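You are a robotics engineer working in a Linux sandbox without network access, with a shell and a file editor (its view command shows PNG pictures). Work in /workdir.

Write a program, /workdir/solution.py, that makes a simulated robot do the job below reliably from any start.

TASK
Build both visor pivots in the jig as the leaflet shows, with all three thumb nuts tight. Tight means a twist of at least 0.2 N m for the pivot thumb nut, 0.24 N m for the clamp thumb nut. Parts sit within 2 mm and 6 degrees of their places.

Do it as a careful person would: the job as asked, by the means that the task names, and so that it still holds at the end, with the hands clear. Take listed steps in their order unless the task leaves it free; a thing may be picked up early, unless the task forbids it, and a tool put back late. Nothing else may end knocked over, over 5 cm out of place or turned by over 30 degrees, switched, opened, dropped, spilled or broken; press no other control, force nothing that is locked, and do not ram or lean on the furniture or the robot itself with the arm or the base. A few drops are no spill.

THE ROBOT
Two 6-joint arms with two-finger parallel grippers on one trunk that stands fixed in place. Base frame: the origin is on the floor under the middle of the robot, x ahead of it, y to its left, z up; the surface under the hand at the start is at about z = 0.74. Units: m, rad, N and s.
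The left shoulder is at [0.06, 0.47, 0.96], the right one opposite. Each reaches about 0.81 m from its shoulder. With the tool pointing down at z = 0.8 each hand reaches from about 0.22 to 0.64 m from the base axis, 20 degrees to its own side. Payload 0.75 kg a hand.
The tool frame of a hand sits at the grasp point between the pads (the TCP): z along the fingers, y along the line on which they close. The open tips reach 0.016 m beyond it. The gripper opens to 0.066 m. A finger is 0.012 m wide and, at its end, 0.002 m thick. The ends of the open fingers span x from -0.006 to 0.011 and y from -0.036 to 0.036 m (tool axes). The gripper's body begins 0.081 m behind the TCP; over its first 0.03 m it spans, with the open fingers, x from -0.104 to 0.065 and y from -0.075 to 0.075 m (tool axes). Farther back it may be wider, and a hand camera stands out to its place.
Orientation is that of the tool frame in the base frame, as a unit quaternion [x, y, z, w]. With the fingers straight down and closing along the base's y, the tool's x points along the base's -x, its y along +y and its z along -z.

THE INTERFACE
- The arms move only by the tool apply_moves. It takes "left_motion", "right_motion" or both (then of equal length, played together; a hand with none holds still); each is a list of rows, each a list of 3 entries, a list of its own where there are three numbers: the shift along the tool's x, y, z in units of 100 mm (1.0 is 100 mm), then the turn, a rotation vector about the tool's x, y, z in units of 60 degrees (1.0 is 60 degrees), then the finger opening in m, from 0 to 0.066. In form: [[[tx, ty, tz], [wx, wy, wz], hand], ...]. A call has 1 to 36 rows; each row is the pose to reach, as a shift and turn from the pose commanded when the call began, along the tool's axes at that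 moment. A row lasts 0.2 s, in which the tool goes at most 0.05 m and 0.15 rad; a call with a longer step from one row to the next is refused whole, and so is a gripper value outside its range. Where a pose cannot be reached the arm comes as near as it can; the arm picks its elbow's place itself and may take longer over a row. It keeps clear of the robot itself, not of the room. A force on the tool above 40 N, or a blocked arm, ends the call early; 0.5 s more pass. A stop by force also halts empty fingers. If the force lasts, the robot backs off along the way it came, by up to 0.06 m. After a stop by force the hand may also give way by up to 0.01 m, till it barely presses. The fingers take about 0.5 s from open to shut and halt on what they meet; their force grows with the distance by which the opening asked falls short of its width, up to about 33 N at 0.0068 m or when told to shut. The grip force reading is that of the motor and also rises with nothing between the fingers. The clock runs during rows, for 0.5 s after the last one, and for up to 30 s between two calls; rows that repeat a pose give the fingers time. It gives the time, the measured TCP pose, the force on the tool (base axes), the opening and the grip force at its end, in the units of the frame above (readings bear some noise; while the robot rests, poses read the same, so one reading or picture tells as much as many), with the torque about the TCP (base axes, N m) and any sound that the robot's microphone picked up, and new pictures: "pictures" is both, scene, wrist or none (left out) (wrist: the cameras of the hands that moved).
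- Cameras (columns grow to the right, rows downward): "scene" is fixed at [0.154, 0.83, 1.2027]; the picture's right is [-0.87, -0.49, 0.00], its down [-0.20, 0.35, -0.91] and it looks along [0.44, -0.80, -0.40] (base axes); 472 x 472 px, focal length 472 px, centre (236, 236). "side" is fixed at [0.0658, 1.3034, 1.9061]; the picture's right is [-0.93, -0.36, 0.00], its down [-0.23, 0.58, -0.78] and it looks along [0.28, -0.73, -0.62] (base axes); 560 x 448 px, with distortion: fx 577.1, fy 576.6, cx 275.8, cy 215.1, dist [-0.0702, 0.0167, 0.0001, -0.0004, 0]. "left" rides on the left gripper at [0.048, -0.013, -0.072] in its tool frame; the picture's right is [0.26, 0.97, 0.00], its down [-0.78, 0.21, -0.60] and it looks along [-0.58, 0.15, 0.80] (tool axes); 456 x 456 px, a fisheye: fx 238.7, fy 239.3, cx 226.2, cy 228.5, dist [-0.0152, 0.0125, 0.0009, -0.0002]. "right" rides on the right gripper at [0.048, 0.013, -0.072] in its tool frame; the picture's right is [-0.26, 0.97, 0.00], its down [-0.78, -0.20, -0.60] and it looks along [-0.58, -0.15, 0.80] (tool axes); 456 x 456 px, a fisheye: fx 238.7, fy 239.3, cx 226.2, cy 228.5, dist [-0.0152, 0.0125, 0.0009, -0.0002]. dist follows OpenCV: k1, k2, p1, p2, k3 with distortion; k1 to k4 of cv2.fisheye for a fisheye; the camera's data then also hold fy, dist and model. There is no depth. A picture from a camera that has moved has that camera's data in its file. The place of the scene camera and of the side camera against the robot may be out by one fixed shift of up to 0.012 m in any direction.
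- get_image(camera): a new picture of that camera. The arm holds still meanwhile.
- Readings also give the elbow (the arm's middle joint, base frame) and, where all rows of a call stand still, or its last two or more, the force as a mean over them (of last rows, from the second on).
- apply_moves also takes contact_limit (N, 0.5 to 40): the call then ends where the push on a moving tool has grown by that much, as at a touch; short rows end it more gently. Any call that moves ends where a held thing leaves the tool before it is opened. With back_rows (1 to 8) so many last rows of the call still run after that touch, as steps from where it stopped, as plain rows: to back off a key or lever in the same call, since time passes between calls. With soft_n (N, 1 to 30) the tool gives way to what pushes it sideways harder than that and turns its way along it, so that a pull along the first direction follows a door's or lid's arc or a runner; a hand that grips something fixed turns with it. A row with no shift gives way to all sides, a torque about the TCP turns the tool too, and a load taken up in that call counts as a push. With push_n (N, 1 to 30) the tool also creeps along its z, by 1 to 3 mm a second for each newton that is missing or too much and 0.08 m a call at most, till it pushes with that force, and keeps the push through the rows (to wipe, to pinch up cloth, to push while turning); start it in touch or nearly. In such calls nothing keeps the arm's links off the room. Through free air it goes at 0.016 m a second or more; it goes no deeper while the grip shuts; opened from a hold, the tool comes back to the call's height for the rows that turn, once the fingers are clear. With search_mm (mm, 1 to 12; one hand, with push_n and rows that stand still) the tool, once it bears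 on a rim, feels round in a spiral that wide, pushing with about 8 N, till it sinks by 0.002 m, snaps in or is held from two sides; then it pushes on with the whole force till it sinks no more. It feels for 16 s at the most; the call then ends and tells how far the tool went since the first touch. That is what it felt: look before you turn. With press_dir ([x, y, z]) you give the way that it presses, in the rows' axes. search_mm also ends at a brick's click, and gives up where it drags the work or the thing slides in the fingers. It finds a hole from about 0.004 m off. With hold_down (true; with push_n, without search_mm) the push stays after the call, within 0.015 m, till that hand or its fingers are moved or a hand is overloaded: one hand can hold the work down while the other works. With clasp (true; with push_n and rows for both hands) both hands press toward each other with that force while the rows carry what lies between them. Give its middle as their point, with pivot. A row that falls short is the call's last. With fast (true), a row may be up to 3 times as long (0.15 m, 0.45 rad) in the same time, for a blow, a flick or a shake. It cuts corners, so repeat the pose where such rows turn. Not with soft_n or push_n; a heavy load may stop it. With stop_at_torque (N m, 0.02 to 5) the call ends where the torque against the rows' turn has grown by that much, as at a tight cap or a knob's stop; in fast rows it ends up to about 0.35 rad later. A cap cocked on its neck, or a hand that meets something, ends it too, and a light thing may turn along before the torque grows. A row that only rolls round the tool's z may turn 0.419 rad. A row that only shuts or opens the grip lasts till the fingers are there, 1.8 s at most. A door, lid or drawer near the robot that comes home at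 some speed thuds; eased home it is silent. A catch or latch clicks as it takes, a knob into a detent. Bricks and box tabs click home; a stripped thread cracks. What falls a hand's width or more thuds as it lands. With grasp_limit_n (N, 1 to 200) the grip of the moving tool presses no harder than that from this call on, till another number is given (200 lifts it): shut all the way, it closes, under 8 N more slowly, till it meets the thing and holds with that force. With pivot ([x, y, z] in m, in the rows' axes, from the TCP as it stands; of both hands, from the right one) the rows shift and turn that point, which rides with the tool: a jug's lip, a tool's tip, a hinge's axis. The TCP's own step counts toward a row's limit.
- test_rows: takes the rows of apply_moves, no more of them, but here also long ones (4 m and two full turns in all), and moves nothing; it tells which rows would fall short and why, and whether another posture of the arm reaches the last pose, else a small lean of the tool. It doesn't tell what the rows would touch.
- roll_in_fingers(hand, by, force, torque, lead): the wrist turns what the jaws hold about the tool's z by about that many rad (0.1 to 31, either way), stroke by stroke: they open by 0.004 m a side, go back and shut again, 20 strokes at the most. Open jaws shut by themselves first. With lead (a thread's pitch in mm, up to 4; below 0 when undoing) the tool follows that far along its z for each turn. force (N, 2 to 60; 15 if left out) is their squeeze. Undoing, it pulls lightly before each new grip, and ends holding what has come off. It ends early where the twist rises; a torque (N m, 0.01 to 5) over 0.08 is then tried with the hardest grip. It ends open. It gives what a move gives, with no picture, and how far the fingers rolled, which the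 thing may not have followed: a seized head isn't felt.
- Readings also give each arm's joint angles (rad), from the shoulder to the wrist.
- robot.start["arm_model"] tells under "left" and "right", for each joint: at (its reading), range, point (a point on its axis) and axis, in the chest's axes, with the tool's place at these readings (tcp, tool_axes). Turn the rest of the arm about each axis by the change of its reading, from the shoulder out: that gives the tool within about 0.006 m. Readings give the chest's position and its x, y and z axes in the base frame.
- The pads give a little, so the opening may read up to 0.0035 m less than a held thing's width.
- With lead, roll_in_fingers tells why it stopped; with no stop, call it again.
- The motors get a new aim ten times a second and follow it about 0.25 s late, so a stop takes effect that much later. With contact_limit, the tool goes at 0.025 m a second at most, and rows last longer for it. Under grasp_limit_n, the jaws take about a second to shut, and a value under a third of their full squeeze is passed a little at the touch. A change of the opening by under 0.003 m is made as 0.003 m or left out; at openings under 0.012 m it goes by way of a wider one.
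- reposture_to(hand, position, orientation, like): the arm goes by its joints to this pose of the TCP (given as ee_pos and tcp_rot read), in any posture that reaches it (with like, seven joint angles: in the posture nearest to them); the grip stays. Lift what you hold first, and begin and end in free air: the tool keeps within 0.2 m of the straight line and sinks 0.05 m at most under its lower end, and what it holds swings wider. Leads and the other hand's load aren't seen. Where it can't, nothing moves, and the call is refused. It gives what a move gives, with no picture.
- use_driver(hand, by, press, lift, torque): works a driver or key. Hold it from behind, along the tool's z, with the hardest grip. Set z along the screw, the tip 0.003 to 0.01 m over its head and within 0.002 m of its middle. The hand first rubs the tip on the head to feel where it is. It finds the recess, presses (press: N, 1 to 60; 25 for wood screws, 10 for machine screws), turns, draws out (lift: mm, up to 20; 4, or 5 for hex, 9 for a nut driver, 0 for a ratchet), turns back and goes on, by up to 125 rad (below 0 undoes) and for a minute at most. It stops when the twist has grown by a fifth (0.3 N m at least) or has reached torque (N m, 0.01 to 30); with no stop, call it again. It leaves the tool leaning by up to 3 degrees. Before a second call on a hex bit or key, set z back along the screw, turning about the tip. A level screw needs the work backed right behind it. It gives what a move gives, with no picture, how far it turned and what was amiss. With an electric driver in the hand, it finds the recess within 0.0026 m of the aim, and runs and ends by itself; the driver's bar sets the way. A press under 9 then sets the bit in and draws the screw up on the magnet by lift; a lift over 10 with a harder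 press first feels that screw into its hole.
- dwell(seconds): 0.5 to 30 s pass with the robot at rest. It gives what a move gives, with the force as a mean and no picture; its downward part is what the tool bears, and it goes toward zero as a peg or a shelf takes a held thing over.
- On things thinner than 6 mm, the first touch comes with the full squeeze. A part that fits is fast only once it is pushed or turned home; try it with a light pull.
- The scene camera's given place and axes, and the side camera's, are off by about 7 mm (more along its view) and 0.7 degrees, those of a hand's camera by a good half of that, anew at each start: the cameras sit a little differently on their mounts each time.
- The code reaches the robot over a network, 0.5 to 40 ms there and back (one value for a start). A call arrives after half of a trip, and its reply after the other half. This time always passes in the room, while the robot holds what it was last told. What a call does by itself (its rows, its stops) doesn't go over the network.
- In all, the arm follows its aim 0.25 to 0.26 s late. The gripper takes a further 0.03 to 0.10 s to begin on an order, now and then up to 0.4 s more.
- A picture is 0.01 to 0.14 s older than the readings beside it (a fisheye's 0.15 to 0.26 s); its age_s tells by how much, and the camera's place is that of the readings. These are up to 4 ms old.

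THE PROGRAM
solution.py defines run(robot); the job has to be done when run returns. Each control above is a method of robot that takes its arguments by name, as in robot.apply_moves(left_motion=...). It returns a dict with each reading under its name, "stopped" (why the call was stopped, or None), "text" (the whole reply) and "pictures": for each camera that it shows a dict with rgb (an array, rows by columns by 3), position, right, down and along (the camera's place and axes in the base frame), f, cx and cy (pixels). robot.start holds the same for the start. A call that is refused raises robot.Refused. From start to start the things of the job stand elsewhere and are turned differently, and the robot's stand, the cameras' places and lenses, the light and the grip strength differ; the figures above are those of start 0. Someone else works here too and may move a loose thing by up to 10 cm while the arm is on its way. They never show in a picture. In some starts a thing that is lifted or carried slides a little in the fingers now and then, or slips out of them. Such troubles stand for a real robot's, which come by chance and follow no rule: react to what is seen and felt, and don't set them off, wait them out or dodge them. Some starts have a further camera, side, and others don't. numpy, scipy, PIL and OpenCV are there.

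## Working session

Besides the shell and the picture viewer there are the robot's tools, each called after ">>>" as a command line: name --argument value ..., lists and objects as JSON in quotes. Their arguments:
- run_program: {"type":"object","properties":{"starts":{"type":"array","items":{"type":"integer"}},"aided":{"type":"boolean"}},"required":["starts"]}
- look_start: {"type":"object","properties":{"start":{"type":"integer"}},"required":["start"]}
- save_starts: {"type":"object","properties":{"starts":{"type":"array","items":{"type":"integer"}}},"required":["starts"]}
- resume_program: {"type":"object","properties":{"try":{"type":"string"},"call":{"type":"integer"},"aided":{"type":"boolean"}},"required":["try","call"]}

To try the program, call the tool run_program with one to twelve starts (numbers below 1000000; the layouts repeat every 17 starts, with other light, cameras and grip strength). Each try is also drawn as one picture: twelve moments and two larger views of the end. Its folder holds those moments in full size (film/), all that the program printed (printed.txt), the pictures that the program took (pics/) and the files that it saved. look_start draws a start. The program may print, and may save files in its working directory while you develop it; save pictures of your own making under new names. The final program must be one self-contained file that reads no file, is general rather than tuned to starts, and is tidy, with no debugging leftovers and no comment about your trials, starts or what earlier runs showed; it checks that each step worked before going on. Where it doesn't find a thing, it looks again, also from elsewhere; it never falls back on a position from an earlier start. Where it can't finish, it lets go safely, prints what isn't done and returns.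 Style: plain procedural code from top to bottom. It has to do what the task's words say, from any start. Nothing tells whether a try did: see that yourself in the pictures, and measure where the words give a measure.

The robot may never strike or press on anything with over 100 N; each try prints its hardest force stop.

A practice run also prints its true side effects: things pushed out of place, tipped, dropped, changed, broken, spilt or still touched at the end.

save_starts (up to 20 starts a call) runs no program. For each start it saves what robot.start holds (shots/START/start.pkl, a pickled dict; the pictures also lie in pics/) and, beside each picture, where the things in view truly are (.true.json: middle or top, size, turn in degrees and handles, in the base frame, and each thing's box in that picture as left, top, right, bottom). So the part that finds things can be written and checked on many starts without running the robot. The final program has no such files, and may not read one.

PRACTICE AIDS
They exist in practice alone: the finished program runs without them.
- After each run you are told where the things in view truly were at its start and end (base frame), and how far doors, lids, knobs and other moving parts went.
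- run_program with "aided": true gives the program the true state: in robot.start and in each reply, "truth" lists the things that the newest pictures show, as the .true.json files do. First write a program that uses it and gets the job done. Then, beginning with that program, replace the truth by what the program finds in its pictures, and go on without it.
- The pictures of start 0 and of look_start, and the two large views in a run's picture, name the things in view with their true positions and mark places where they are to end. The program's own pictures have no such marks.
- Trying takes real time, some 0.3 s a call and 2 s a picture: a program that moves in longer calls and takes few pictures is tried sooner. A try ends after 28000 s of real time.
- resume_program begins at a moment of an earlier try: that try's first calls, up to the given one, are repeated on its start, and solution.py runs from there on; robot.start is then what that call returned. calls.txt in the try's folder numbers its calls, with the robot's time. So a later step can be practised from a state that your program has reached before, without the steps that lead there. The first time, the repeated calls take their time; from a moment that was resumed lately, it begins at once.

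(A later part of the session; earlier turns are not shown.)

```bash
cd /workdir && cat src/g_work.py | sed -n 1,420p
```

```text
# ---------------------------------------------------------------- the jig and what goes on it

# For each part: its place on the back plate (plate and clamp nut: on the jig), the direction from which the pads
# close on it there (None: any), and the pins that it meets on its way down, each as the part's height over its
# place when it meets the pin, the place of the hole along the part, and how freely the arm may shake then.
PLACES = dict(plate=((54, 0, DECK), 0, [(6.0, 0, 1)]),
              clamp=((0, 0, 27), None, [(15.5, 0, 1)]),
              pawl=((47, 16, 8, -0.03), 0, [(8.0, 0, 1)]),
              buffer=((32, 2, 8), np.pi / 2, [(8.0, 0, 1)]),
              catch=((30, -16, 8), 0, [(8.0, 10, 1)]),
              wheel=((0, 0, 8), 0, [(29.0, 0, 1), (9.5, 0, 0.8)]),
              cover=((0, 0, 18), 0, [(19.0, 0, 1), (6.0, 56, 0.5)]),
              nut=((0, 0, 26), None, [(11.0, 0, 1)]))
TWISTS = dict(clamp=0.24, nut=0.2)       # N m, at least
STEPS = [(kind, side) for kind, sides in zip(PLACES, [(0, 1), (0,)] + [(1, 0), (0, 1)] * 3) for side in sides]


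def place_of(kind, side):
    """A part's pose on the jig."""
    under = np.eye(4) if kind in ('plate', 'clamp') else shift(*PLACES['plate'][0])
    return turn(z=side * np.pi) @ under @ flat(*PLACES[kind][0])


def fitting_point(kind, side):
    return apply(place_of(kind, side), [GRIPS[kind][0], 0, 0])


def fitters(kind, side):
    """The hands that reach a part's place from straight above."""
    point = apply(state['things']['jig'], fitting_point(kind, side))
    return [hand for hand in HANDS if norm((point - arms[hand]['shoulder'])[:2]) < REACH - 17]


def see_work(view, radius=14):
    """Fits the jig, with what is built on it, to a view; the back plate under the hand counts most.
    Tells whether it was there."""
    hold, jig = arms[view['hand']]['holds'], state['things']['jig']
    others = [(hold['kind'], view_tool(view) @ hold['pose'])] if hold else []
    under = (inv(jig) @ view_tool(view))[0, 3]
    SHAPES['work'] = joined([('jig', np.eye(4), 0.3 if len(state['built']) > 1 else 1)] + [
        (kind, T, 1 if kind == 'plate' and T[0, 3] * under > -1000 else 0.3) for kind, T in state['built']])
    jig, spread = flat(*jig[:2, 3], TABLE, yaw_of(jig)), [5, 5, 1, 0.005, 0.005, 0.05]
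    starts = [jig @ turn(z=a) for a in np.arange(-(radius // 10), radius // 10 + 1) * 0.02]
    start = slide('work', starts, view, radius, others, blur=1 + radius / 20)[0][1]
    result = max((fit('work', start @ shift(*d), [view], spread, others, start, reaches=(3, 2))
                  for d in ((0, 0), (2.5, 0), (-2.5, 0), (0, 2), (0, -2))), key=lambda r: r['score'])
    result = fit('work', result['pose'], [view], spread, others, start, reaches=(2, 1.5, 1.5))
    note('   work', unstep(inv(state['things']['jig']) @ result['pose']) * [1, 1, 1, 1e3, 1e3, 1e3],  #D
         round(result['score'], 2), round(result['seen'], 2))  #D
    if result['score'] > 0.35:
        state['things']['jig'] = result['pose']
    return result['score'] > 0.35


def overview(hand, x, y, lean):
    arms[hand]['opening'] = OPEN
    return look_from(hand, within_reach(hand, shift(x, y, 915) @ turn(y=-lean) @ DOWN))


def find_jig(views):
    """Finds the jig again in views from high up, wherever it has been pushed, and then from close by."""
    before = state['things']['jig']
    yaws = yaw_of(before) + np.radians(np.arange(-87, 88, 3))
    for jig in (best_place('jig', fixture_map(views), yaws, -0.7, before[:2, 3], 160), before):
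        state['things']['jig'], middle = jig, apply(jig, [0, 0, DECK])
        hand = views[-1]['hand']
        view = look_from(hand, viewpoint(hand, middle, 110, 0, 0))
        keep('drawn', view)  #D
        note('jig at', show(jig))  #D
        if see_work(view, 30):
            return
    raise Trouble('the jig is not to be found')


# ---------------------------------------------------------------- bringing the jig within reach

# The jig's moves are planned on a grid of stands, each a place on the table (x + iy) and a yaw.
STAND_STEP = np.array([6.0, 6.0, 0.3])
STAND_GRID = (57, 81, 9)
OWN_STAND = (46, 40, 4)
PUSHED_AT, SWINGS_ABOUT = 105.0, -70.0       # along the jig


def as_complex(points):
    return points[..., 0] + 1j * points[..., 1]


def look_up(image, places):
    return image[tuple(cells_of(np.c_[places.real, places.imag]).T)]


def cost_of_stands(at, yaw, spare):
    """How awkward the work would be with the jig standing so; endless where some place on it is out of reach."""
    points = at + np.exp(1j * yaw) * as_complex(np.array([[fitting_point(*job)] for job in STEPS]))
    left, right = (abs(points - as_complex(arms[hand]['shoulder'])) + spare for hand in HANDS)
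    from_right = np.array([(side != (np.sin(yaw) < 0)) | (kind == 'clamp') for kind, side in STEPS])
    passed_over = (np.where(from_right, right, left) > REACH - 15).sum(0)
    inside = at.real - 130 * abs(np.cos(yaw)) - 50 * abs(np.sin(yaw)) - state['front'] - spare
    in_reach = (np.minimum(left, right).max(0) < REACH - 19) & (points.real.min(0) > TRUNK + 46 + spare)
    return np.where(in_reach & (inside > -10), 25 * passed_over + 4 * (4 - inside).clip(0), np.inf)


def tolls_of(at, yaw, own):
    """What it costs to pass through each stand: little over the bare table, much where loose parts lie."""
    plan, covered = floor_plan('jig'), np.zeros((2, len(at)))
    plan[:cells_of(np.array([state['front'] - 15, 0]))[0]] = 8
    for angle in np.unique(yaw):
        outline = apply(turn(z=angle), np.c_[box(-133, 133, -53, 53), np.zeros(4)])[:, 1::-1] / CELL + 60
        under = cv2.fillConvexPoly(np.zeros((121, 121), np.float32), np.round(outline).astype(np.int32), 1)
        for row, height in zip(covered, (8, TAKEN)):
            row[yaw == angle] = look_up(cv2.filter2D(np.float32(plan == height), -1, under), at[yaw == angle])
    barred, parts = covered
    return np.where(barred < barred[own] + 0.5, 180 * (parts > 0.5) + 6 * (barred > 0.5), np.inf)


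def moves_from(at, yaw, own):
    """Each pull and push: what it is from the jig's own stand, and for all stands where it leads and what it costs.
    An arm is strong enough for these only near the line to its shoulder."""
    def index(places, yaws):
        steps = np.c_[places.real - at[0].real, places.imag - at[0].imag, yaws - yaw[0]] / STAND_STEP
        return np.ravel_multi_index(tuple(steps.round().astype(int).T), STAND_GRID, 'clip').astype(np.int32)

    toll, crowded = tolls_of(at, yaw, own), cv2.dilate(floor_plan('jig'), np.ones((15, 15))) > 0
    for hand, way, slant in product(HANDS, (1, -1), (0, 0.24, -0.24)):
        line = as_complex(arms[hand]['shoulder']) - at
        along, cost = way * line / abs(line) * np.exp(1j * slant), 90.0
        for length in range(6, 181, 6):
            to, far = index(at + along * length, yaw), np.maximum(abs(line), abs(line - along * length))
            cost = cost + toll[to] + 3.5 - way + 5 * abs(slant) + np.where(far < REACH + 105, far > REACH + 40, np.inf)
            if length == 18 or length > 18 and length % 12 == 0:
                d = along[own] * length
                yield (pull_jig, hand, np.array([d.real, d.imag, 0])), to, np.float32(cost)
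    for hand, end, sense in product(HANDS, (1, -1), (1, -1)):
        pivot, lever = at + SWINGS_ABOUT * end * np.exp(1j * yaw), end * (PUSHED_AT - SWINGS_ABOUT - 65j * sense)
        cost = np.where(look_up(crowded, pivot + lever * np.exp(1j * yaw)), np.inf, 150)
        for angle in sense * STAND_STEP[2] * np.arange(4):
            heading = np.exp(1j * (yaw + angle))
            to = index(pivot - SWINGS_ABOUT * end * heading, yaw + angle)
            line = pivot + lever * heading - as_complex(arms[hand]['shoulder'])
            across, beyond = abs(np.cos(np.angle(line / heading))), (abs(line) - REACH + 14).clip(0)
            cost = cost + np.where((across < 0.8) & (beyond < 100), 15 * across + beyond / 5 + 4 * toll[to], np.inf)
            if angle:
                yield (push_jig, hand, end, angle), to, np.float32(cost)


def next_move():
    """The first move on the cheapest way to a good stand, as an action and its arguments; None if the jig has one."""
    jig, own = state['things']['jig'], np.ravel_multi_index(OWN_STAND, STAND_GRID)
    steps = (np.indices(STAND_GRID).reshape(3, -1).T - OWN_STAND) * STAND_STEP
    at, yaw = as_complex(jig[:2, 3] + steps[:, :2]), yaw_of(jig) + steps[:, 2]
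    moves, value = list(moves_from(at, yaw, own)), np.float32(cost_of_stands(at, yaw, 10 * steps.any(1)))
    stay = value[own]
    for _ in range(5):
        for _, to, cost in moves:
            value = np.minimum(value, cost + value[to])
    note('plan', value[own], stay, show(jig), 'front', state['front'])  #D
    if value[own] == np.inf:
        raise Trouble('there is no room to bring the jig within reach')
    return min(moves, key=lambda m: m[2][own] + value[m[1][own]])[0] if value[own] < stay else None


def swung(end, angle):
    """The jig's pose when a push from the side at one end (1 or -1) has swung it by this angle."""
    return state['things']['jig'] @ shift(SWINGS_ABOUT * end) @ turn(z=angle) @ shift(-SWINGS_ABOUT * end)


def push_path(hand, end, angle):
    """The poses with which shut fingers come up to the jig's side, swing it and leave it."""
    toward = np.sign(end * angle)
    for way, face in ((1, 11), (-1, 5)):
        touch = flat(PUSHED_AT * end, -toward * (50 + face), 6 + TIP, -way * toward * np.pi / 2) @ DOWN
        stages = [(0, 12)] + [(k, 0) for k in np.linspace(0, 1.05, 7)] + [(1.05, 14)]
        path = [within_reach(hand, swung(end, angle * k) @ touch @ shift(-way * back), REACH - 14) for k, back in stages]
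        if all(reachable(hand, T, REACH) for T in path):
            return path
    raise Trouble('the %s hand cannot swing the jig' % hand)


def look_at_jig(hand, goal):
    view = look_from(hand, goal)
    keep('stud', view)  #D
    if not see_work(view, 25):
        raise Trouble('the jig is not where it was')


def push_jig(hand, end, angle):
    """Swings the jig by pushing one end of it aside."""
    use(hand)
    arms[hand]['opening'] = OPEN
    look_at_jig(hand, raised(hand, push_path(hand, end, angle)[0], TABLE + 80))
    set_fingers(hand, 0, grasp_limit_n=200)
    path = push_path(hand, end, angle)
    note('push', hand, end, angle, show(path[0] @ DOWN), show(path[-2] @ DOWN))  #D
    settle_at(hand, path[0], 2.5)
    move(hand, path[1], pace=8)
    move(hand, *path[2:-1], pace=6, force=13 * unit((path[1] - path[0])[:3, 3]) + [0, 0, 3])
    note('   pushed', pose_gap(path[-2], tool(hand))[:3], np.array(state['reply'][hand + '_ft_force']))  #D
    move(hand, shift(*(path[-1] - path[-2])[:2, 3], 4) @ tool(hand))
    draw_back(hand)
    state['things']['jig'] = swung(end, angle)


def pull_jig(hand, d):
    """Takes the jig by its middle stud, or the nut on it, with one pad behind it, and slides it by d."""
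    use(hand)
    stud = apply(state['things']['jig'], [0, 0, 32])
    out = unit((stud - arms[hand]['shoulder']) * [1, 1, 0])
    line = d * np.sign(d @ out)
    for lean in np.arange(0, 1.0, 0.04):
        G = turn(z=np.arctan2(line[1], line[0])) @ turn(y=-lean) @ turn(z=np.pi / 2) @ DOWN @ shift(-4, 0, 5 - TIP)
        if all(reachable(hand, shift(*stud + d * k) @ G, REACH - 12) for k in (0, 1)):
            break
    arms[hand]['opening'] = opening = 28 + 20 * (len(state['built']) > 2)
    look_at_jig(hand, shift(*stud) @ G @ shift(z=-45))
    stud = apply(state['things']['jig'], [0, 0, 30 + 5 * lean + (5 + 8 * lean) * bool(state['built'])])
    note('pull', hand, stud, d, lean)  #D
    settle_at(hand, shift(*stud) @ G, 2.5)
    set_fingers(hand, 0, grasp_limit_n=200)
    start = tool(hand)
    for _ in range(5):
        if gap_of(hand) < 3 or move(hand, shift(*d) @ start, pace=4, rest=1, force=15 * unit(d) + [0, 0, 9]):
            break
    bear(hand, [tool(hand)], None)
    note('   pulled', (tool(hand) - start)[:3, 3], gap_of(hand))  #D
    state['things']['jig'] = shift(*(tool(hand) - start)[:2, 3]) @ state['things']['jig']
    let_go(hand, opening)


def place_jig():
    """Pulls and swings the jig till the hands reach all places on it from straight above."""
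    for _ in range(9):
        best = next_move()
        if best is None:
            return
        action, hand, *arguments = best
        action(hand, *arguments)
        x, y = state['things']['jig'][:2, 3]
        find_jig([overview(hand, x - 30 - 40 * k, y + 50 * k, 0) for k in (-1, 1)])
    if not all(fitters(*job) for job in STEPS):
        raise Trouble('the jig does not come within reach')


# ---------------------------------------------------------------- fitting parts

def plan_fitting(part, side):
    """A grip with which a hand can both take a part and fit it: (hand, grip, opening, pose on the jig), or None."""
    kind, things, found = part['kind'], standing(part), []
    closing = PLACES[kind][1]
    for hand in fitters(kind, side) if part['flat'] else ():
        for spin in spins(kind):
            G = grip_on(kind, spin)
            opening, gap = free_opening(part['pose'] @ G, GRIPS[kind][2], things)
            if gap < 2 or not reachable(hand, part['pose'] @ G):
                continue
            ways = spins(kind)[::3] if closing is None else [closing, closing + np.pi]
            for way in ways if SHAPES[kind].get('round') else [spin]:
                end = state['things']['jig'] @ place_of(kind, side) @ grip_on(kind, way)
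                if reachable(hand, end, REACH - 6):
                    cost = sum(abs(posture(hand, T)[5]) for T in (part['pose'] @ G, end)) - gap * 4
                    found.append((cost, hand, G, opening, way))
    return min(found, key=lambda c: c[0])[1:] if found else None


def aim(hand, kind, side, way, offset):
    """The tool's pose that holds the part at this offset from its place."""
    held = arms[hand]['holds']['pose']
    goal = state['things']['jig'] @ place_of(kind, side) @ offset
    if SHAPES[kind].get('round'):
        goal = goal @ turn(z=way - yaw_of(inv(held) @ DOWN))
    return goal @ inv(held)


def error_of(hand, kind, side):
    """The held part's pose to its place."""
    return inv(state['things']['jig'] @ place_of(kind, side)) @ tool(hand) @ arms[hand]['holds']['pose']


def see_both(hand):
    """Finds the held part and the work in a picture."""
    view, hold = take_view(hand), arms[hand]['holds']
    found = in_hand(hand, view, 2), see_work(view)
    keep('over', view, kind=hold['kind'], held=hold['pose'], jig=state['things']['jig'], built=list(state['built']))  #D
    if not all(found):
        raise Trouble('the %s is not where it should be' % ('jig' if found[0] else hold['kind']))
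    if tilt_of(DOWN @ hold['pose']) > 0.25:
        raise Trouble('the %s has tipped in the fingers' % hold['kind'])


def find_pin(hand, kind, side, way, level, hole, vigour):
    """Sets the held part down on a pin, each time where the hole is then most likely to meet it, till it sinks.
    A hole far along the part is met by swinging the part about the pin that it is on already."""
    def miss():
        return apply(error_of(hand, kind, side), [hole, 0, 0]) - [hole, 0, level]

    line, swings = np.arange(-3, 3.01, 0.2), hole > 30
    spots = np.stack(np.meshgrid(line * (not swings), line), -1)
    along_tool = spots @ (inv(state['things']['jig'] @ place_of(kind, side)) @ tool(hand))[:2, :2]
    chance = np.exp(-norm(along_tool / [1.2, 0.65]) ** 2) + 0.04 * np.exp(-norm(spots / 2.5) ** 2)
    arms[hand]['landings'], sunk = 1, -2.6 if kind == 'nut' else -3.3
    for _ in range(4 if swings else 13):
        x, y = spots.reshape(-1, 2)[cv2.GaussianBlur(chance, (0, 0), 2.5).argmax()]
        goal = aim(hand, kind, side, way, flat(0, 0, level, y / hole) if swings else shift(x, y, level))
        poise(hand, goal, 3, vigour, 1.5 if level > 25 else 0.6, apply(arms[hand]['holds']['pose'], [hole, 0, 0]))
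        sink(hand, max(2, miss()[2] + 4.3))
        note('     sunk', miss(), 'Fz', state['reply'][hand + '_ft_force'][2])  #D
        if miss()[2] > -3.3 and (miss()[2] < -1 or push_of(hand) < 4.7):
            sink(hand, 3)
        see_both(hand)
        if sunk <= miss()[2] < -1.5 and push_of(hand) < 5.5:
            sink(hand, 3)
            see_both(hand)
        note('   peck', level, np.array([x, y]), miss(), unstep(error_of(hand, kind, side))[3:] * 1e3,  #D
             'F', np.array(state['reply'][hand + '_ft_force']), arms[hand]['landing'] * 1e3)  #D
        if miss()[2] < sunk:
            return
        chance *= 1 - 0.85 * np.exp(-(norm(spots - miss()[:2] * [not swings, 1]) / 0.8) ** 4)
    raise Trouble('the %s does not go onto its pin' % kind)


def fit_part(hand, kind, side, way):
    """Carries the held part to its place and pushes it home, or as far as its thread. Gives its height then."""
    pins = PLACES[kind][2]
    travel(hand, aim(hand, kind, side, way, shift(z=pins[0][0] + 11)))
    renew_command(hand)
    see_both(hand)
    note('   hover', unstep(error_of(hand, kind, side)) * [1, 1, 1, 1e3, 1e3, 1e3])  #D
    for k, pin in enumerate(pins):
        if k:
            press_down(hand, error_of(hand, kind, side)[2, 3] - pin[0] - 4, 0)
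        find_pin(hand, kind, side, way, *pin)
    press_down(hand, error_of(hand, kind, side)[2, 3] - 5 * (kind in TWISTS), 3)
    note('   home', unstep(error_of(hand, kind, side)) * [1, 1, 1, 1e3, 1e3, 1e3],  #D
         'F', np.array(state['reply'][hand + '_ft_force']))  #D
    bear(hand, [tool(hand)], None)
    height, arms[hand]['holds'] = error_of(hand, kind, side)[2, 3], None
    return height


def on_its_pin(kind, side, view, height=0.0):
    """Fits a part that should sit this high over its place. Gives its pose to the place, or None."""
    jig = state['things']['jig']
    place, others = jig @ place_of(kind, side), [(other, jig @ T) for other, T in state['built']]
    spread = [0.4, 0.4, 3, 0.02, 0.02, 0.001 if SHAPES[kind].get('round') else 0.1]
    starts = [place @ flat(0, 0, height + z, yaw) for z in (0, 2.5, -2 if height else 6)
              for yaw in ((0, 0.1, -0.1, 0.2, 0.33) if kind == 'pawl' else (0,))]
    others = [other for other in others if norm(other[1][:3, 3] - place[:3, 3]) > 1]
    result = max((fit(kind, T, [view], spread, others) for T in starts), key=lambda r: r['score'])
    keep('placed', view, kind=kind, pose=result['pose'], jig=jig, built=list(state['built']))  #D
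    note('   placed', kind, unstep(inv(place) @ result['pose']) * [1, 1, 1, 1e3, 1e3, 1e3], round(result['score'], 2))  #D
    return inv(place) @ result['pose'] if result['score'] > (0.55 if kind in ('pawl', 'buffer') else 0.44) else None


def sits(kind, seen):
    """Whether a part, as seen on its pin, is all the way down. A picture tells the height of a small one less well."""
    return seen is not None and seen[2, 3] < (2.5 if SHAPES[kind]['size'] > 25 else 5)


def tighten(hand, twist):
    """Turns a nut on with the hardest grip till the wrist's give shows this twist. Gives the most that it showed."""
    arm, most = arms[hand], 0.0
    renew_command(hand)
    set_fingers(hand, 0, grasp_limit_n=200)
    gap = gap_of(hand)
    for k in range(16):
        angle = arm['sense'] * command_of(hand)[5] + 0.05
        if roll(hand, angle)['stopped'] or gap_of(hand) < gap - 1.5:
            break
        felt = WRIST_STIFFNESS * (angle - arm['sense'] * read_joints(hand)[5])
        note('     twist', round(angle, 2), round(felt, 2), state['reply'][hand + '_torque'][2], round(gap_of(hand), 1))  #D
        most = max(most, felt)
        if most >= twist or k > 3 and most < 0.15:
            break
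    return most


def over_stud(hand, kind, side, height):
    """The tool's pose, turned as it is now, with its axis on a stud and the pads at a nut of this height."""
    point = apply(state['things']['jig'] @ place_of(kind, side), [0, 0, height + GRIPS[kind][1] + TIP])
    return flat(*point, yaw_of(tool(hand) @ DOWN)) @ DOWN


def reach_round(hand, kind, side, height, angle):
    """Opens the hand, rolls it to an angle and brings it round a nut again. Gives the nut's height as then seen."""
    arms[hand]['opening'], arms[hand]['landings'] = GRIPS[kind][2] + 18, 2
    play(hand, [command_of(hand), lifted(hand, command_of(hand), 4)])
    roll(hand, angle)
    poise(hand, over_stud(hand, kind, side, height) @ shift(-3.5), 0, tolerance=1.3)
    view = take_view(hand)
    seen = on_its_pin(kind, side, view, height) if see_work(view) else None
    report(kind, side)  #D
    return max(0, height - 0.8 if seen is None else seen[2, 3])


def screw_down(hand, kind, side, height, snug=False):
    """Runs a nut down its stud with a light grip, stroke by stroke, and then tightens it.
    The wrist's friction is part of the twist that it shows, so that has to pass the twist that is asked."""
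    heights, twists = [], []
    for _ in range(24):
        height = reach_round(hand, kind, side, height, -2.7)
        heights.append(height)
        note('    stroke', round(height, 1), snug)  #D
        if snug:
            twists.append(tighten(hand, TWISTS[kind] + 0.18))
            snug = twists[-1] > 0.15
        else:
            set_fingers(hand, 0, rest=0, grasp_limit_n=16)
            if gap_of(hand) < GRIPS[kind][2] - 8:
                raise Trouble('the %s is not on its stud' % kind)
            stalled = len(heights) < 2 or 2.5 < height > heights[-2] - 0.3
            bear(hand, [over_stud(hand, kind, side, height - 1)], 0 if stalled else None)
            stopped = roll(hand, 2.7, stop_at_torque=0.1 if height < 2.5 else 0.2)['stopped']
            snug = stopped and height < 2.5 or max(heights[-2:]) < 1
        bear(hand, [tool(hand)], None)
        if twists and max(twists) >= TWISTS[kind] + max(0.08, 0.21 - 0.03 * sum(twist > 0.15 for twist in twists)):
            return
    raise Trouble('the %s does not come tight' % kind)
```

```bash
cd /workdir && cat src/g_work.py | sed -n 420,640p; cat src/dev.py
```

```text
def knurl_turn(before, after):
    """The angle by which the 24 teeth of the clamp nut have turned between two views from one place."""
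    angles = np.radians(np.arange(360))
    rim = [np.c_[r * np.cos(angles), r * np.sin(angles), np.full(360, 16)] for r in (14.4, 15, 15.6, 16.2)]
    pixels = project(before, apply(inv(camera(before)) @ state['things']['jig'] @ place_of('clamp', 0), rim))
    first, second = (np.fft.fft(sample(prepare(view)['sharp'], pixels), axis=1)[:, 20:29] for view in (before, after))
    return np.angle((first * second.conj()).sum()) / 24


def clamp_holds(hand):
    """Rests the open fingers on the jig, either side of the clamp nut, and watches whether the nut turns back."""
    rests = [state['things']['jig'] @ flat(0, 0, DECK + TIP, yaw + aside) @ DOWN @ shift(-4)
             for aside in (0, 0.4, -0.4) for yaw in (0, np.pi)]
    rest = next((T for T in rests if reachable(hand, T, REACH - 4)), None)
    if rest is None:
        raise Trouble('the %s hand does not reach the middle of the jig' % hand)
    let_go(hand, 50)
    move(hand, rest @ shift(z=-45))
    settle_at(hand, rest @ shift(z=-5), 2.5)
    press_down(hand, 7, 3)
    call('dwell', seconds=2)
    before = take_view(hand)
    call('dwell', seconds=12)
    after = take_view(hand)
    see_work(after)
    keep('watch', before, jig=state['things']['jig'], built=list(state['built']))  #D
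    keep('watch', after, jig=state['things']['jig'], built=list(state['built']))  #D
    note('   WATCH %.2f' % np.degrees(knurl_turn(before, after)), 'Fz', push_of(hand), pose_gap(rest, tool(hand))[:3])  #D
    report('clamp', 0)  #D
    draw_back(hand, 24)
    return knurl_turn(before, after) < 0.009


def secure_clamp(hand):
    """A clamp nut that feels tight may yet work loose. It is then eased off and turned home in one brisk twist."""
    for _ in range(6):
        if clamp_holds(hand):
            return
        for angle, options in ((-2.4, {}), (2.7, dict(stop_at_torque=0.35))):
            reach_round(hand, 'clamp', 0, 0, -0.5)
            set_fingers(hand, 0, grasp_limit_n=200)
            bear(hand, [tool(hand)], None)
            roll(hand, angle, **options)
            note('   BRISK', angle, read_joints(hand)[5], state['reply'][hand + '_torque'][2], round(gap_of(hand), 1))  #D
            bear(hand, [tool(hand)], None)
        screw_down(hand, 'clamp', 0, 0, snug=True)
    print('The clamp nut is tight, but may work loose.')


def finish(hand, kind, side, height):
    """Lets go of a fitted part, or first screws it down, and looks whether it sits in its place."""
    if kind in TWISTS:
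        screw_down(hand, kind, side, height)
    if kind == 'clamp':
        secure_clamp(hand)
    let_go(hand, GRIPS[kind][2] + 9)
    arms[hand]['opening'] = OPEN
    view = look_from(hand, raised(hand, shift(*tool(hand)[:2, 0] * -10) @ tool(hand), tool(hand)[2, 3] + 5))
    state['built'].append((kind, place_of(kind, side)))
    seen = on_its_pin(kind, side, view) if see_work(view) else None
    report(kind, side)  #D
    if not sits(kind, seen):
        state['built'].pop()
        raise Trouble('the %s does not sit in its place' % kind)
    state['mistaken'] = []


def hover_over(kind, side):
    """Finds the work from above a part's place. Gives the hand, its grip on a part there, and the view."""
    place = state['things']['jig'] @ place_of(kind, side)
    grips = [(hand, grip_on(kind, spin)) for hand in HANDS for spin in spins(kind)]
    grips = [(hand, G) for hand, G in grips if reachable(hand, place @ G, REACH - 6)]
    if not grips:
        raise Trouble('no hand reaches the place of the %s' % kind)
    hand, G = min(grips, key=lambda grip: norm(pose_gap(place @ grip[1], tool(grip[0])) * [1, 1, 1, 40, 40, 40]))
    use(hand)
    arms[hand]['opening'] = OPEN
    view = look_from(hand, place @ G @ shift(z=-38))
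    if not see_work(view):
        raise Trouble('the jig is not where it was')
    return hand, G, view


def square_pawl(side):
    """A pawl is free to swing on its pin. Looks at it, and squares it between the pads where it has swung."""
    for tries_left in (3, 2, 1, 0):
        hand, G, view = hover_over('pawl', side)
        seen = on_its_pin('pawl', side, view)
        report('pawl', side)  #D
        if seen is not None and -0.05 < yaw_of(seen) < 0.04 + 0.05 * (tries_left < 2):
            return
        if tries_left:
            set_fingers(hand, 22, rest=0)
            settle_at(hand, state['things']['jig'] @ place_of('pawl', side) @ G)
            set_fingers(hand, 0, grasp_limit_n=200)
            bear(hand, [tool(hand)], None)
            let_go(hand, 22)
    raise Trouble('the pawl does not lie square on its pin')


def found_in_place(kind, side):
    """After a mishap: looks whether the part sits on its pin all the same. Gives the hand and its height, or None."""
    hand, _, view = hover_over(kind, side)
    seen = on_its_pin(kind, side, view, 4 * (kind in TWISTS))
    if seen is None or not (seen[2, 3] < 9.5 if kind in TWISTS else sits(kind, seen)):
        return None
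    state['loose'] = [part for part in state['loose'] if part['kind'] != kind or not is_over('jig', middle_of(part))]
    return hand, seen[2, 3]


# ---------------------------------------------------------------- the job

def survey():
    """Views of the whole table, half of them by each hand; each time from other places."""
    views, aside = [], (0, 50, -40, 25)[state['surveys'] % 4]
    state['surveys'] += 1
    for hand, edge, inward in (('left', 560, -1), ('right', -460, 1)):
        use(hand)
        for x, lean, ys in ((300, 0, (0, 200, 400)), (425, 0, (480, 300, 100)), (545, 0.35, (0, 200, 400))):
            views += [overview(hand, x + abs(aside) / 3, edge + inward * (y + aside), lean) for y in ys]
    for view in views:  #D
        keep('survey', view)  #D
    return views


def jig_views(hand, jig):
    """Views of the jig with the hand turned and leant in many ways."""
    use(hand)
    centre, views = apply(jig, [0, 0, DECK]), []
    out = centre - arms[hand]['shoulder']
    for spin, lean, tip, distance in ((0, 0, 0, 130), (-1.2, 0.5, 0.3, 100), (-2.4, 0.3, -0.3, 140),
                                      (0, 0.7, 0, 80), (1.2, 0.5, -0.35, 100), (2.4, 0.3, 0.3, 140)):
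        for more in np.arange(0, 1, 0.05):
            T = shift(*centre) @ turn(z=np.arctan2(out[1], out[0])) @ turn(y=-lean - more) @ turn(x=tip) \
                @ turn(z=spin) @ DOWN @ shift(-10, 0, -distance)
            if reachable(hand, T, REACH - 4):
                views.append(look_from(hand, T))
                break
    for view in views:  #D
        keep('jig', view)  #D
    return views


def take_stock():
    """Finds the jig and all loose parts; the first time also the boards, and the errors of the arms."""
    views = survey()
    if 'things' in state:
        find_jig(views)
    else:
        for hand in HANDS:
            find_mount(hand, [view for view in views if view['hand'] == hand])
        things = find_fixtures(views)
        calibrate(views + jig_views('right', things['jig']) + jig_views('left', things['jig']), things)
        state['things'] = things
    state['loose'] = find_parts(views)


def fetch(kind, side):
    """Gets a part into a hand that can fit it, first moving it to a better spot if need be."""
    place, other = (apply(state['things']['jig'], fitting_point(kind, k)) for k in (side, 1 - side))
    parts = [part for part in state['loose'] if part['kind'] == kind]
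    if not parts:
        raise Trouble('no %s is to be seen' % kind)
    part = min(parts, key=lambda p: (other - place)[1] * middle_of(p)[1] - 1e6 * is_over('jig', middle_of(p)))
    for _ in range(6):
        examine(part)
        plan = plan_fitting(part, side)
        if plan is None:
            lay_aside(part, fitters(kind, side))
        elif take(plan[0], part, *plan[1:3]):
            return plan[0], plan[3]
        if not any(other is part for other in state['loose']):
            part = state['loose'][-1]
    raise Trouble('the %s cannot be taken' % kind)


def do_step(kind, side, after_mishap):
    if not state['built'] or not all(fitters(*job) for job in STEPS):
        place_jig()
    fitted = found_in_place(kind, side) if after_mishap else None
    if fitted is None:
        for part in [part for part in state['loose'] if part['kind'] == kind and is_over('jig', middle_of(part))]:
            examine(part)
            lay_aside(part, fitters(kind, side))
        if kind in ('buffer', 'wheel', 'cover'):
            square_pawl(side)
        hand, way = fetch(kind, side)
        fitted = hand, fit_part(hand, kind, side, way)
    finish(fitted[0], kind, side, fitted[1])


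def run(robot):
    state.update(robot=robot, reply=robot.start, built=[], loose=[], mistaken=[], surveys=0)
    for hand in HANDS:
        set_up_arm(hand, robot.start)
    mishaps, unsure = [], True
    while len(state['built']) < len(STEPS) and mishaps.count(len(state['built'])) < 4 and len(mishaps) < 14:
        try:
            if unsure:
                for hand in HANDS:
                    free_hand(hand)
                take_stock()
            unsure = False
            snap(STEPS[len(state['built'])])  #D
            do_step(*STEPS[len(state['built'])], len(state['built']) in mishaps)
        except (Trouble, robot.Refused) as trouble:
            print('Mishap:', trouble)
            note('MISHAP', trouble)  #D
            mishaps.append(len(state['built']))
            unsure = True
    for hand in HANDS:
        for action in (free_hand, park):
            try:
                action(hand)
            except (Trouble, robot.Refused) as trouble:
                print('Mishap:', trouble)
    left_over = ['%s %d' % (kind, side + 1) for kind, side in STEPS[len(state['built']):]]
    print('Not done: ' + ', '.join(left_over) if left_over else 'Both pivots are built and all three nuts are tight.')


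import pickle, time, traceback
LOG = []; TRUTH = {}; MOVES = []; SNAPS = {}
DBG = open('dbg.txt', 'w')
np.set_printoptions(suppress=True, precision=1, linewidth=220)
def note(*a):
    print('[%d %.0fs]' % (state.get('calls', 0), state['reply']['time']), *a, file=DBG, flush=True)
_call = call
def call(control, **arguments):
    state['calls'] = state.get('calls', 0) + 1
    r = _call(control, **arguments)
    extra = [l for l in r['text'].split('\n') if not l.startswith(('left_', 'right_', 'time', 'chest', 'left joints', 'right joints', 'stops so far'))]
    if extra or r['stopped']: note('  >', control, extra)
    for t in r.get('truth') or []: pass
    return r
def keep(tag, view, **more):
    v = {k: view[k] for k in ('hand', 'q', 'gap', 'lens')}
    v['png'] = cv2.imencode('.png', view['rgb'])[1]
    LOG.append(dict(tag=tag, view=v, call=state['calls'], truth=state['reply'].get('truth'), **more))
_run = run
def run(robot):
    try:
        _run(robot)
    except Exception:
        traceback.print_exc(file=DBG); traceback.print_exc(limit=-2)
    s = dict(robot.start); s['pictures'] = {k: v for k, v in s['pictures'].items() if k in HANDS}
    pickle.dump(dict(start=s, log=LOG, moves=MOVES, snaps=SNAPS, arms=arms, state={k: v for k, v in state.items() if k not in ('robot', 'reply', 'views')}), open('log.pkl', 'wb'))
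    DBG.flush()
NAMES={'back plate':'plate','ratchet wheel':'wheel','pawl':'pawl','buffer':'buffer','release catch':'catch','pivot cover':'cover','pivot thumb nut':'nut','clamp thumb nut':'clamp'}
OFF=dict(plate=8,cover=18,pawl=-13.3,catch=20)
def show(T): return np.r_[T[:3,3],np.degrees(yaw_of(T)),np.degrees(tilt_of(T))]
def true_pose(t): return flat(t['centre'][0]*1e3,t['centre'][1]*1e3,t['foot_top_z'][0]*1e3,np.radians(t['yaw']))@shift(-OFF.get(NAMES.get(t['name']),0))
def true_parts():
    J=[true_pose(t) for t in TRUTH.values() if t['name']=='pivot jig'][0];d=state['things']['jig'][:3,3]-J[:3,3];out=[]
    for t in list(TRUTH.values())[::-1]:
        if t['name'] in NAMES and not any(p['kind']==NAMES[t['name']] and norm(p['pose'][:3,3]-true_pose(t)[:3,3])<110 for p in out):
            out.append(dict(kind=NAMES[t['name']],pose=shift(*d)@true_pose(t),flat=True))
    return out
def report(kind,side):
    L=state['reply'].get('truth') or [];J=[t for t in L if t['name']=='pivot jig']
    if not J: return
    J=true_pose(J[0])
    if abs(wrap(yaw_of(J)-yaw_of(state['things']['jig'])))>1.5: J=J@turn(z=np.pi)
    c=[(unstep(inv(J@place_of(kind,side))@true_pose(t))*[1,1,1,57.3,57.3,57.3],t['tilt']) for t in L if NAMES.get(t['name'])==kind]
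    if c: note('TRUE',kind,side,*min(c,key=lambda d:norm(d[0][:3])))
def snap(label):
    SNAPS[state['calls']] = pickle.dumps((arms, {k: v for k, v in state.items() if k not in ('robot', 'reply', 'views')})); note('=====', label)
```

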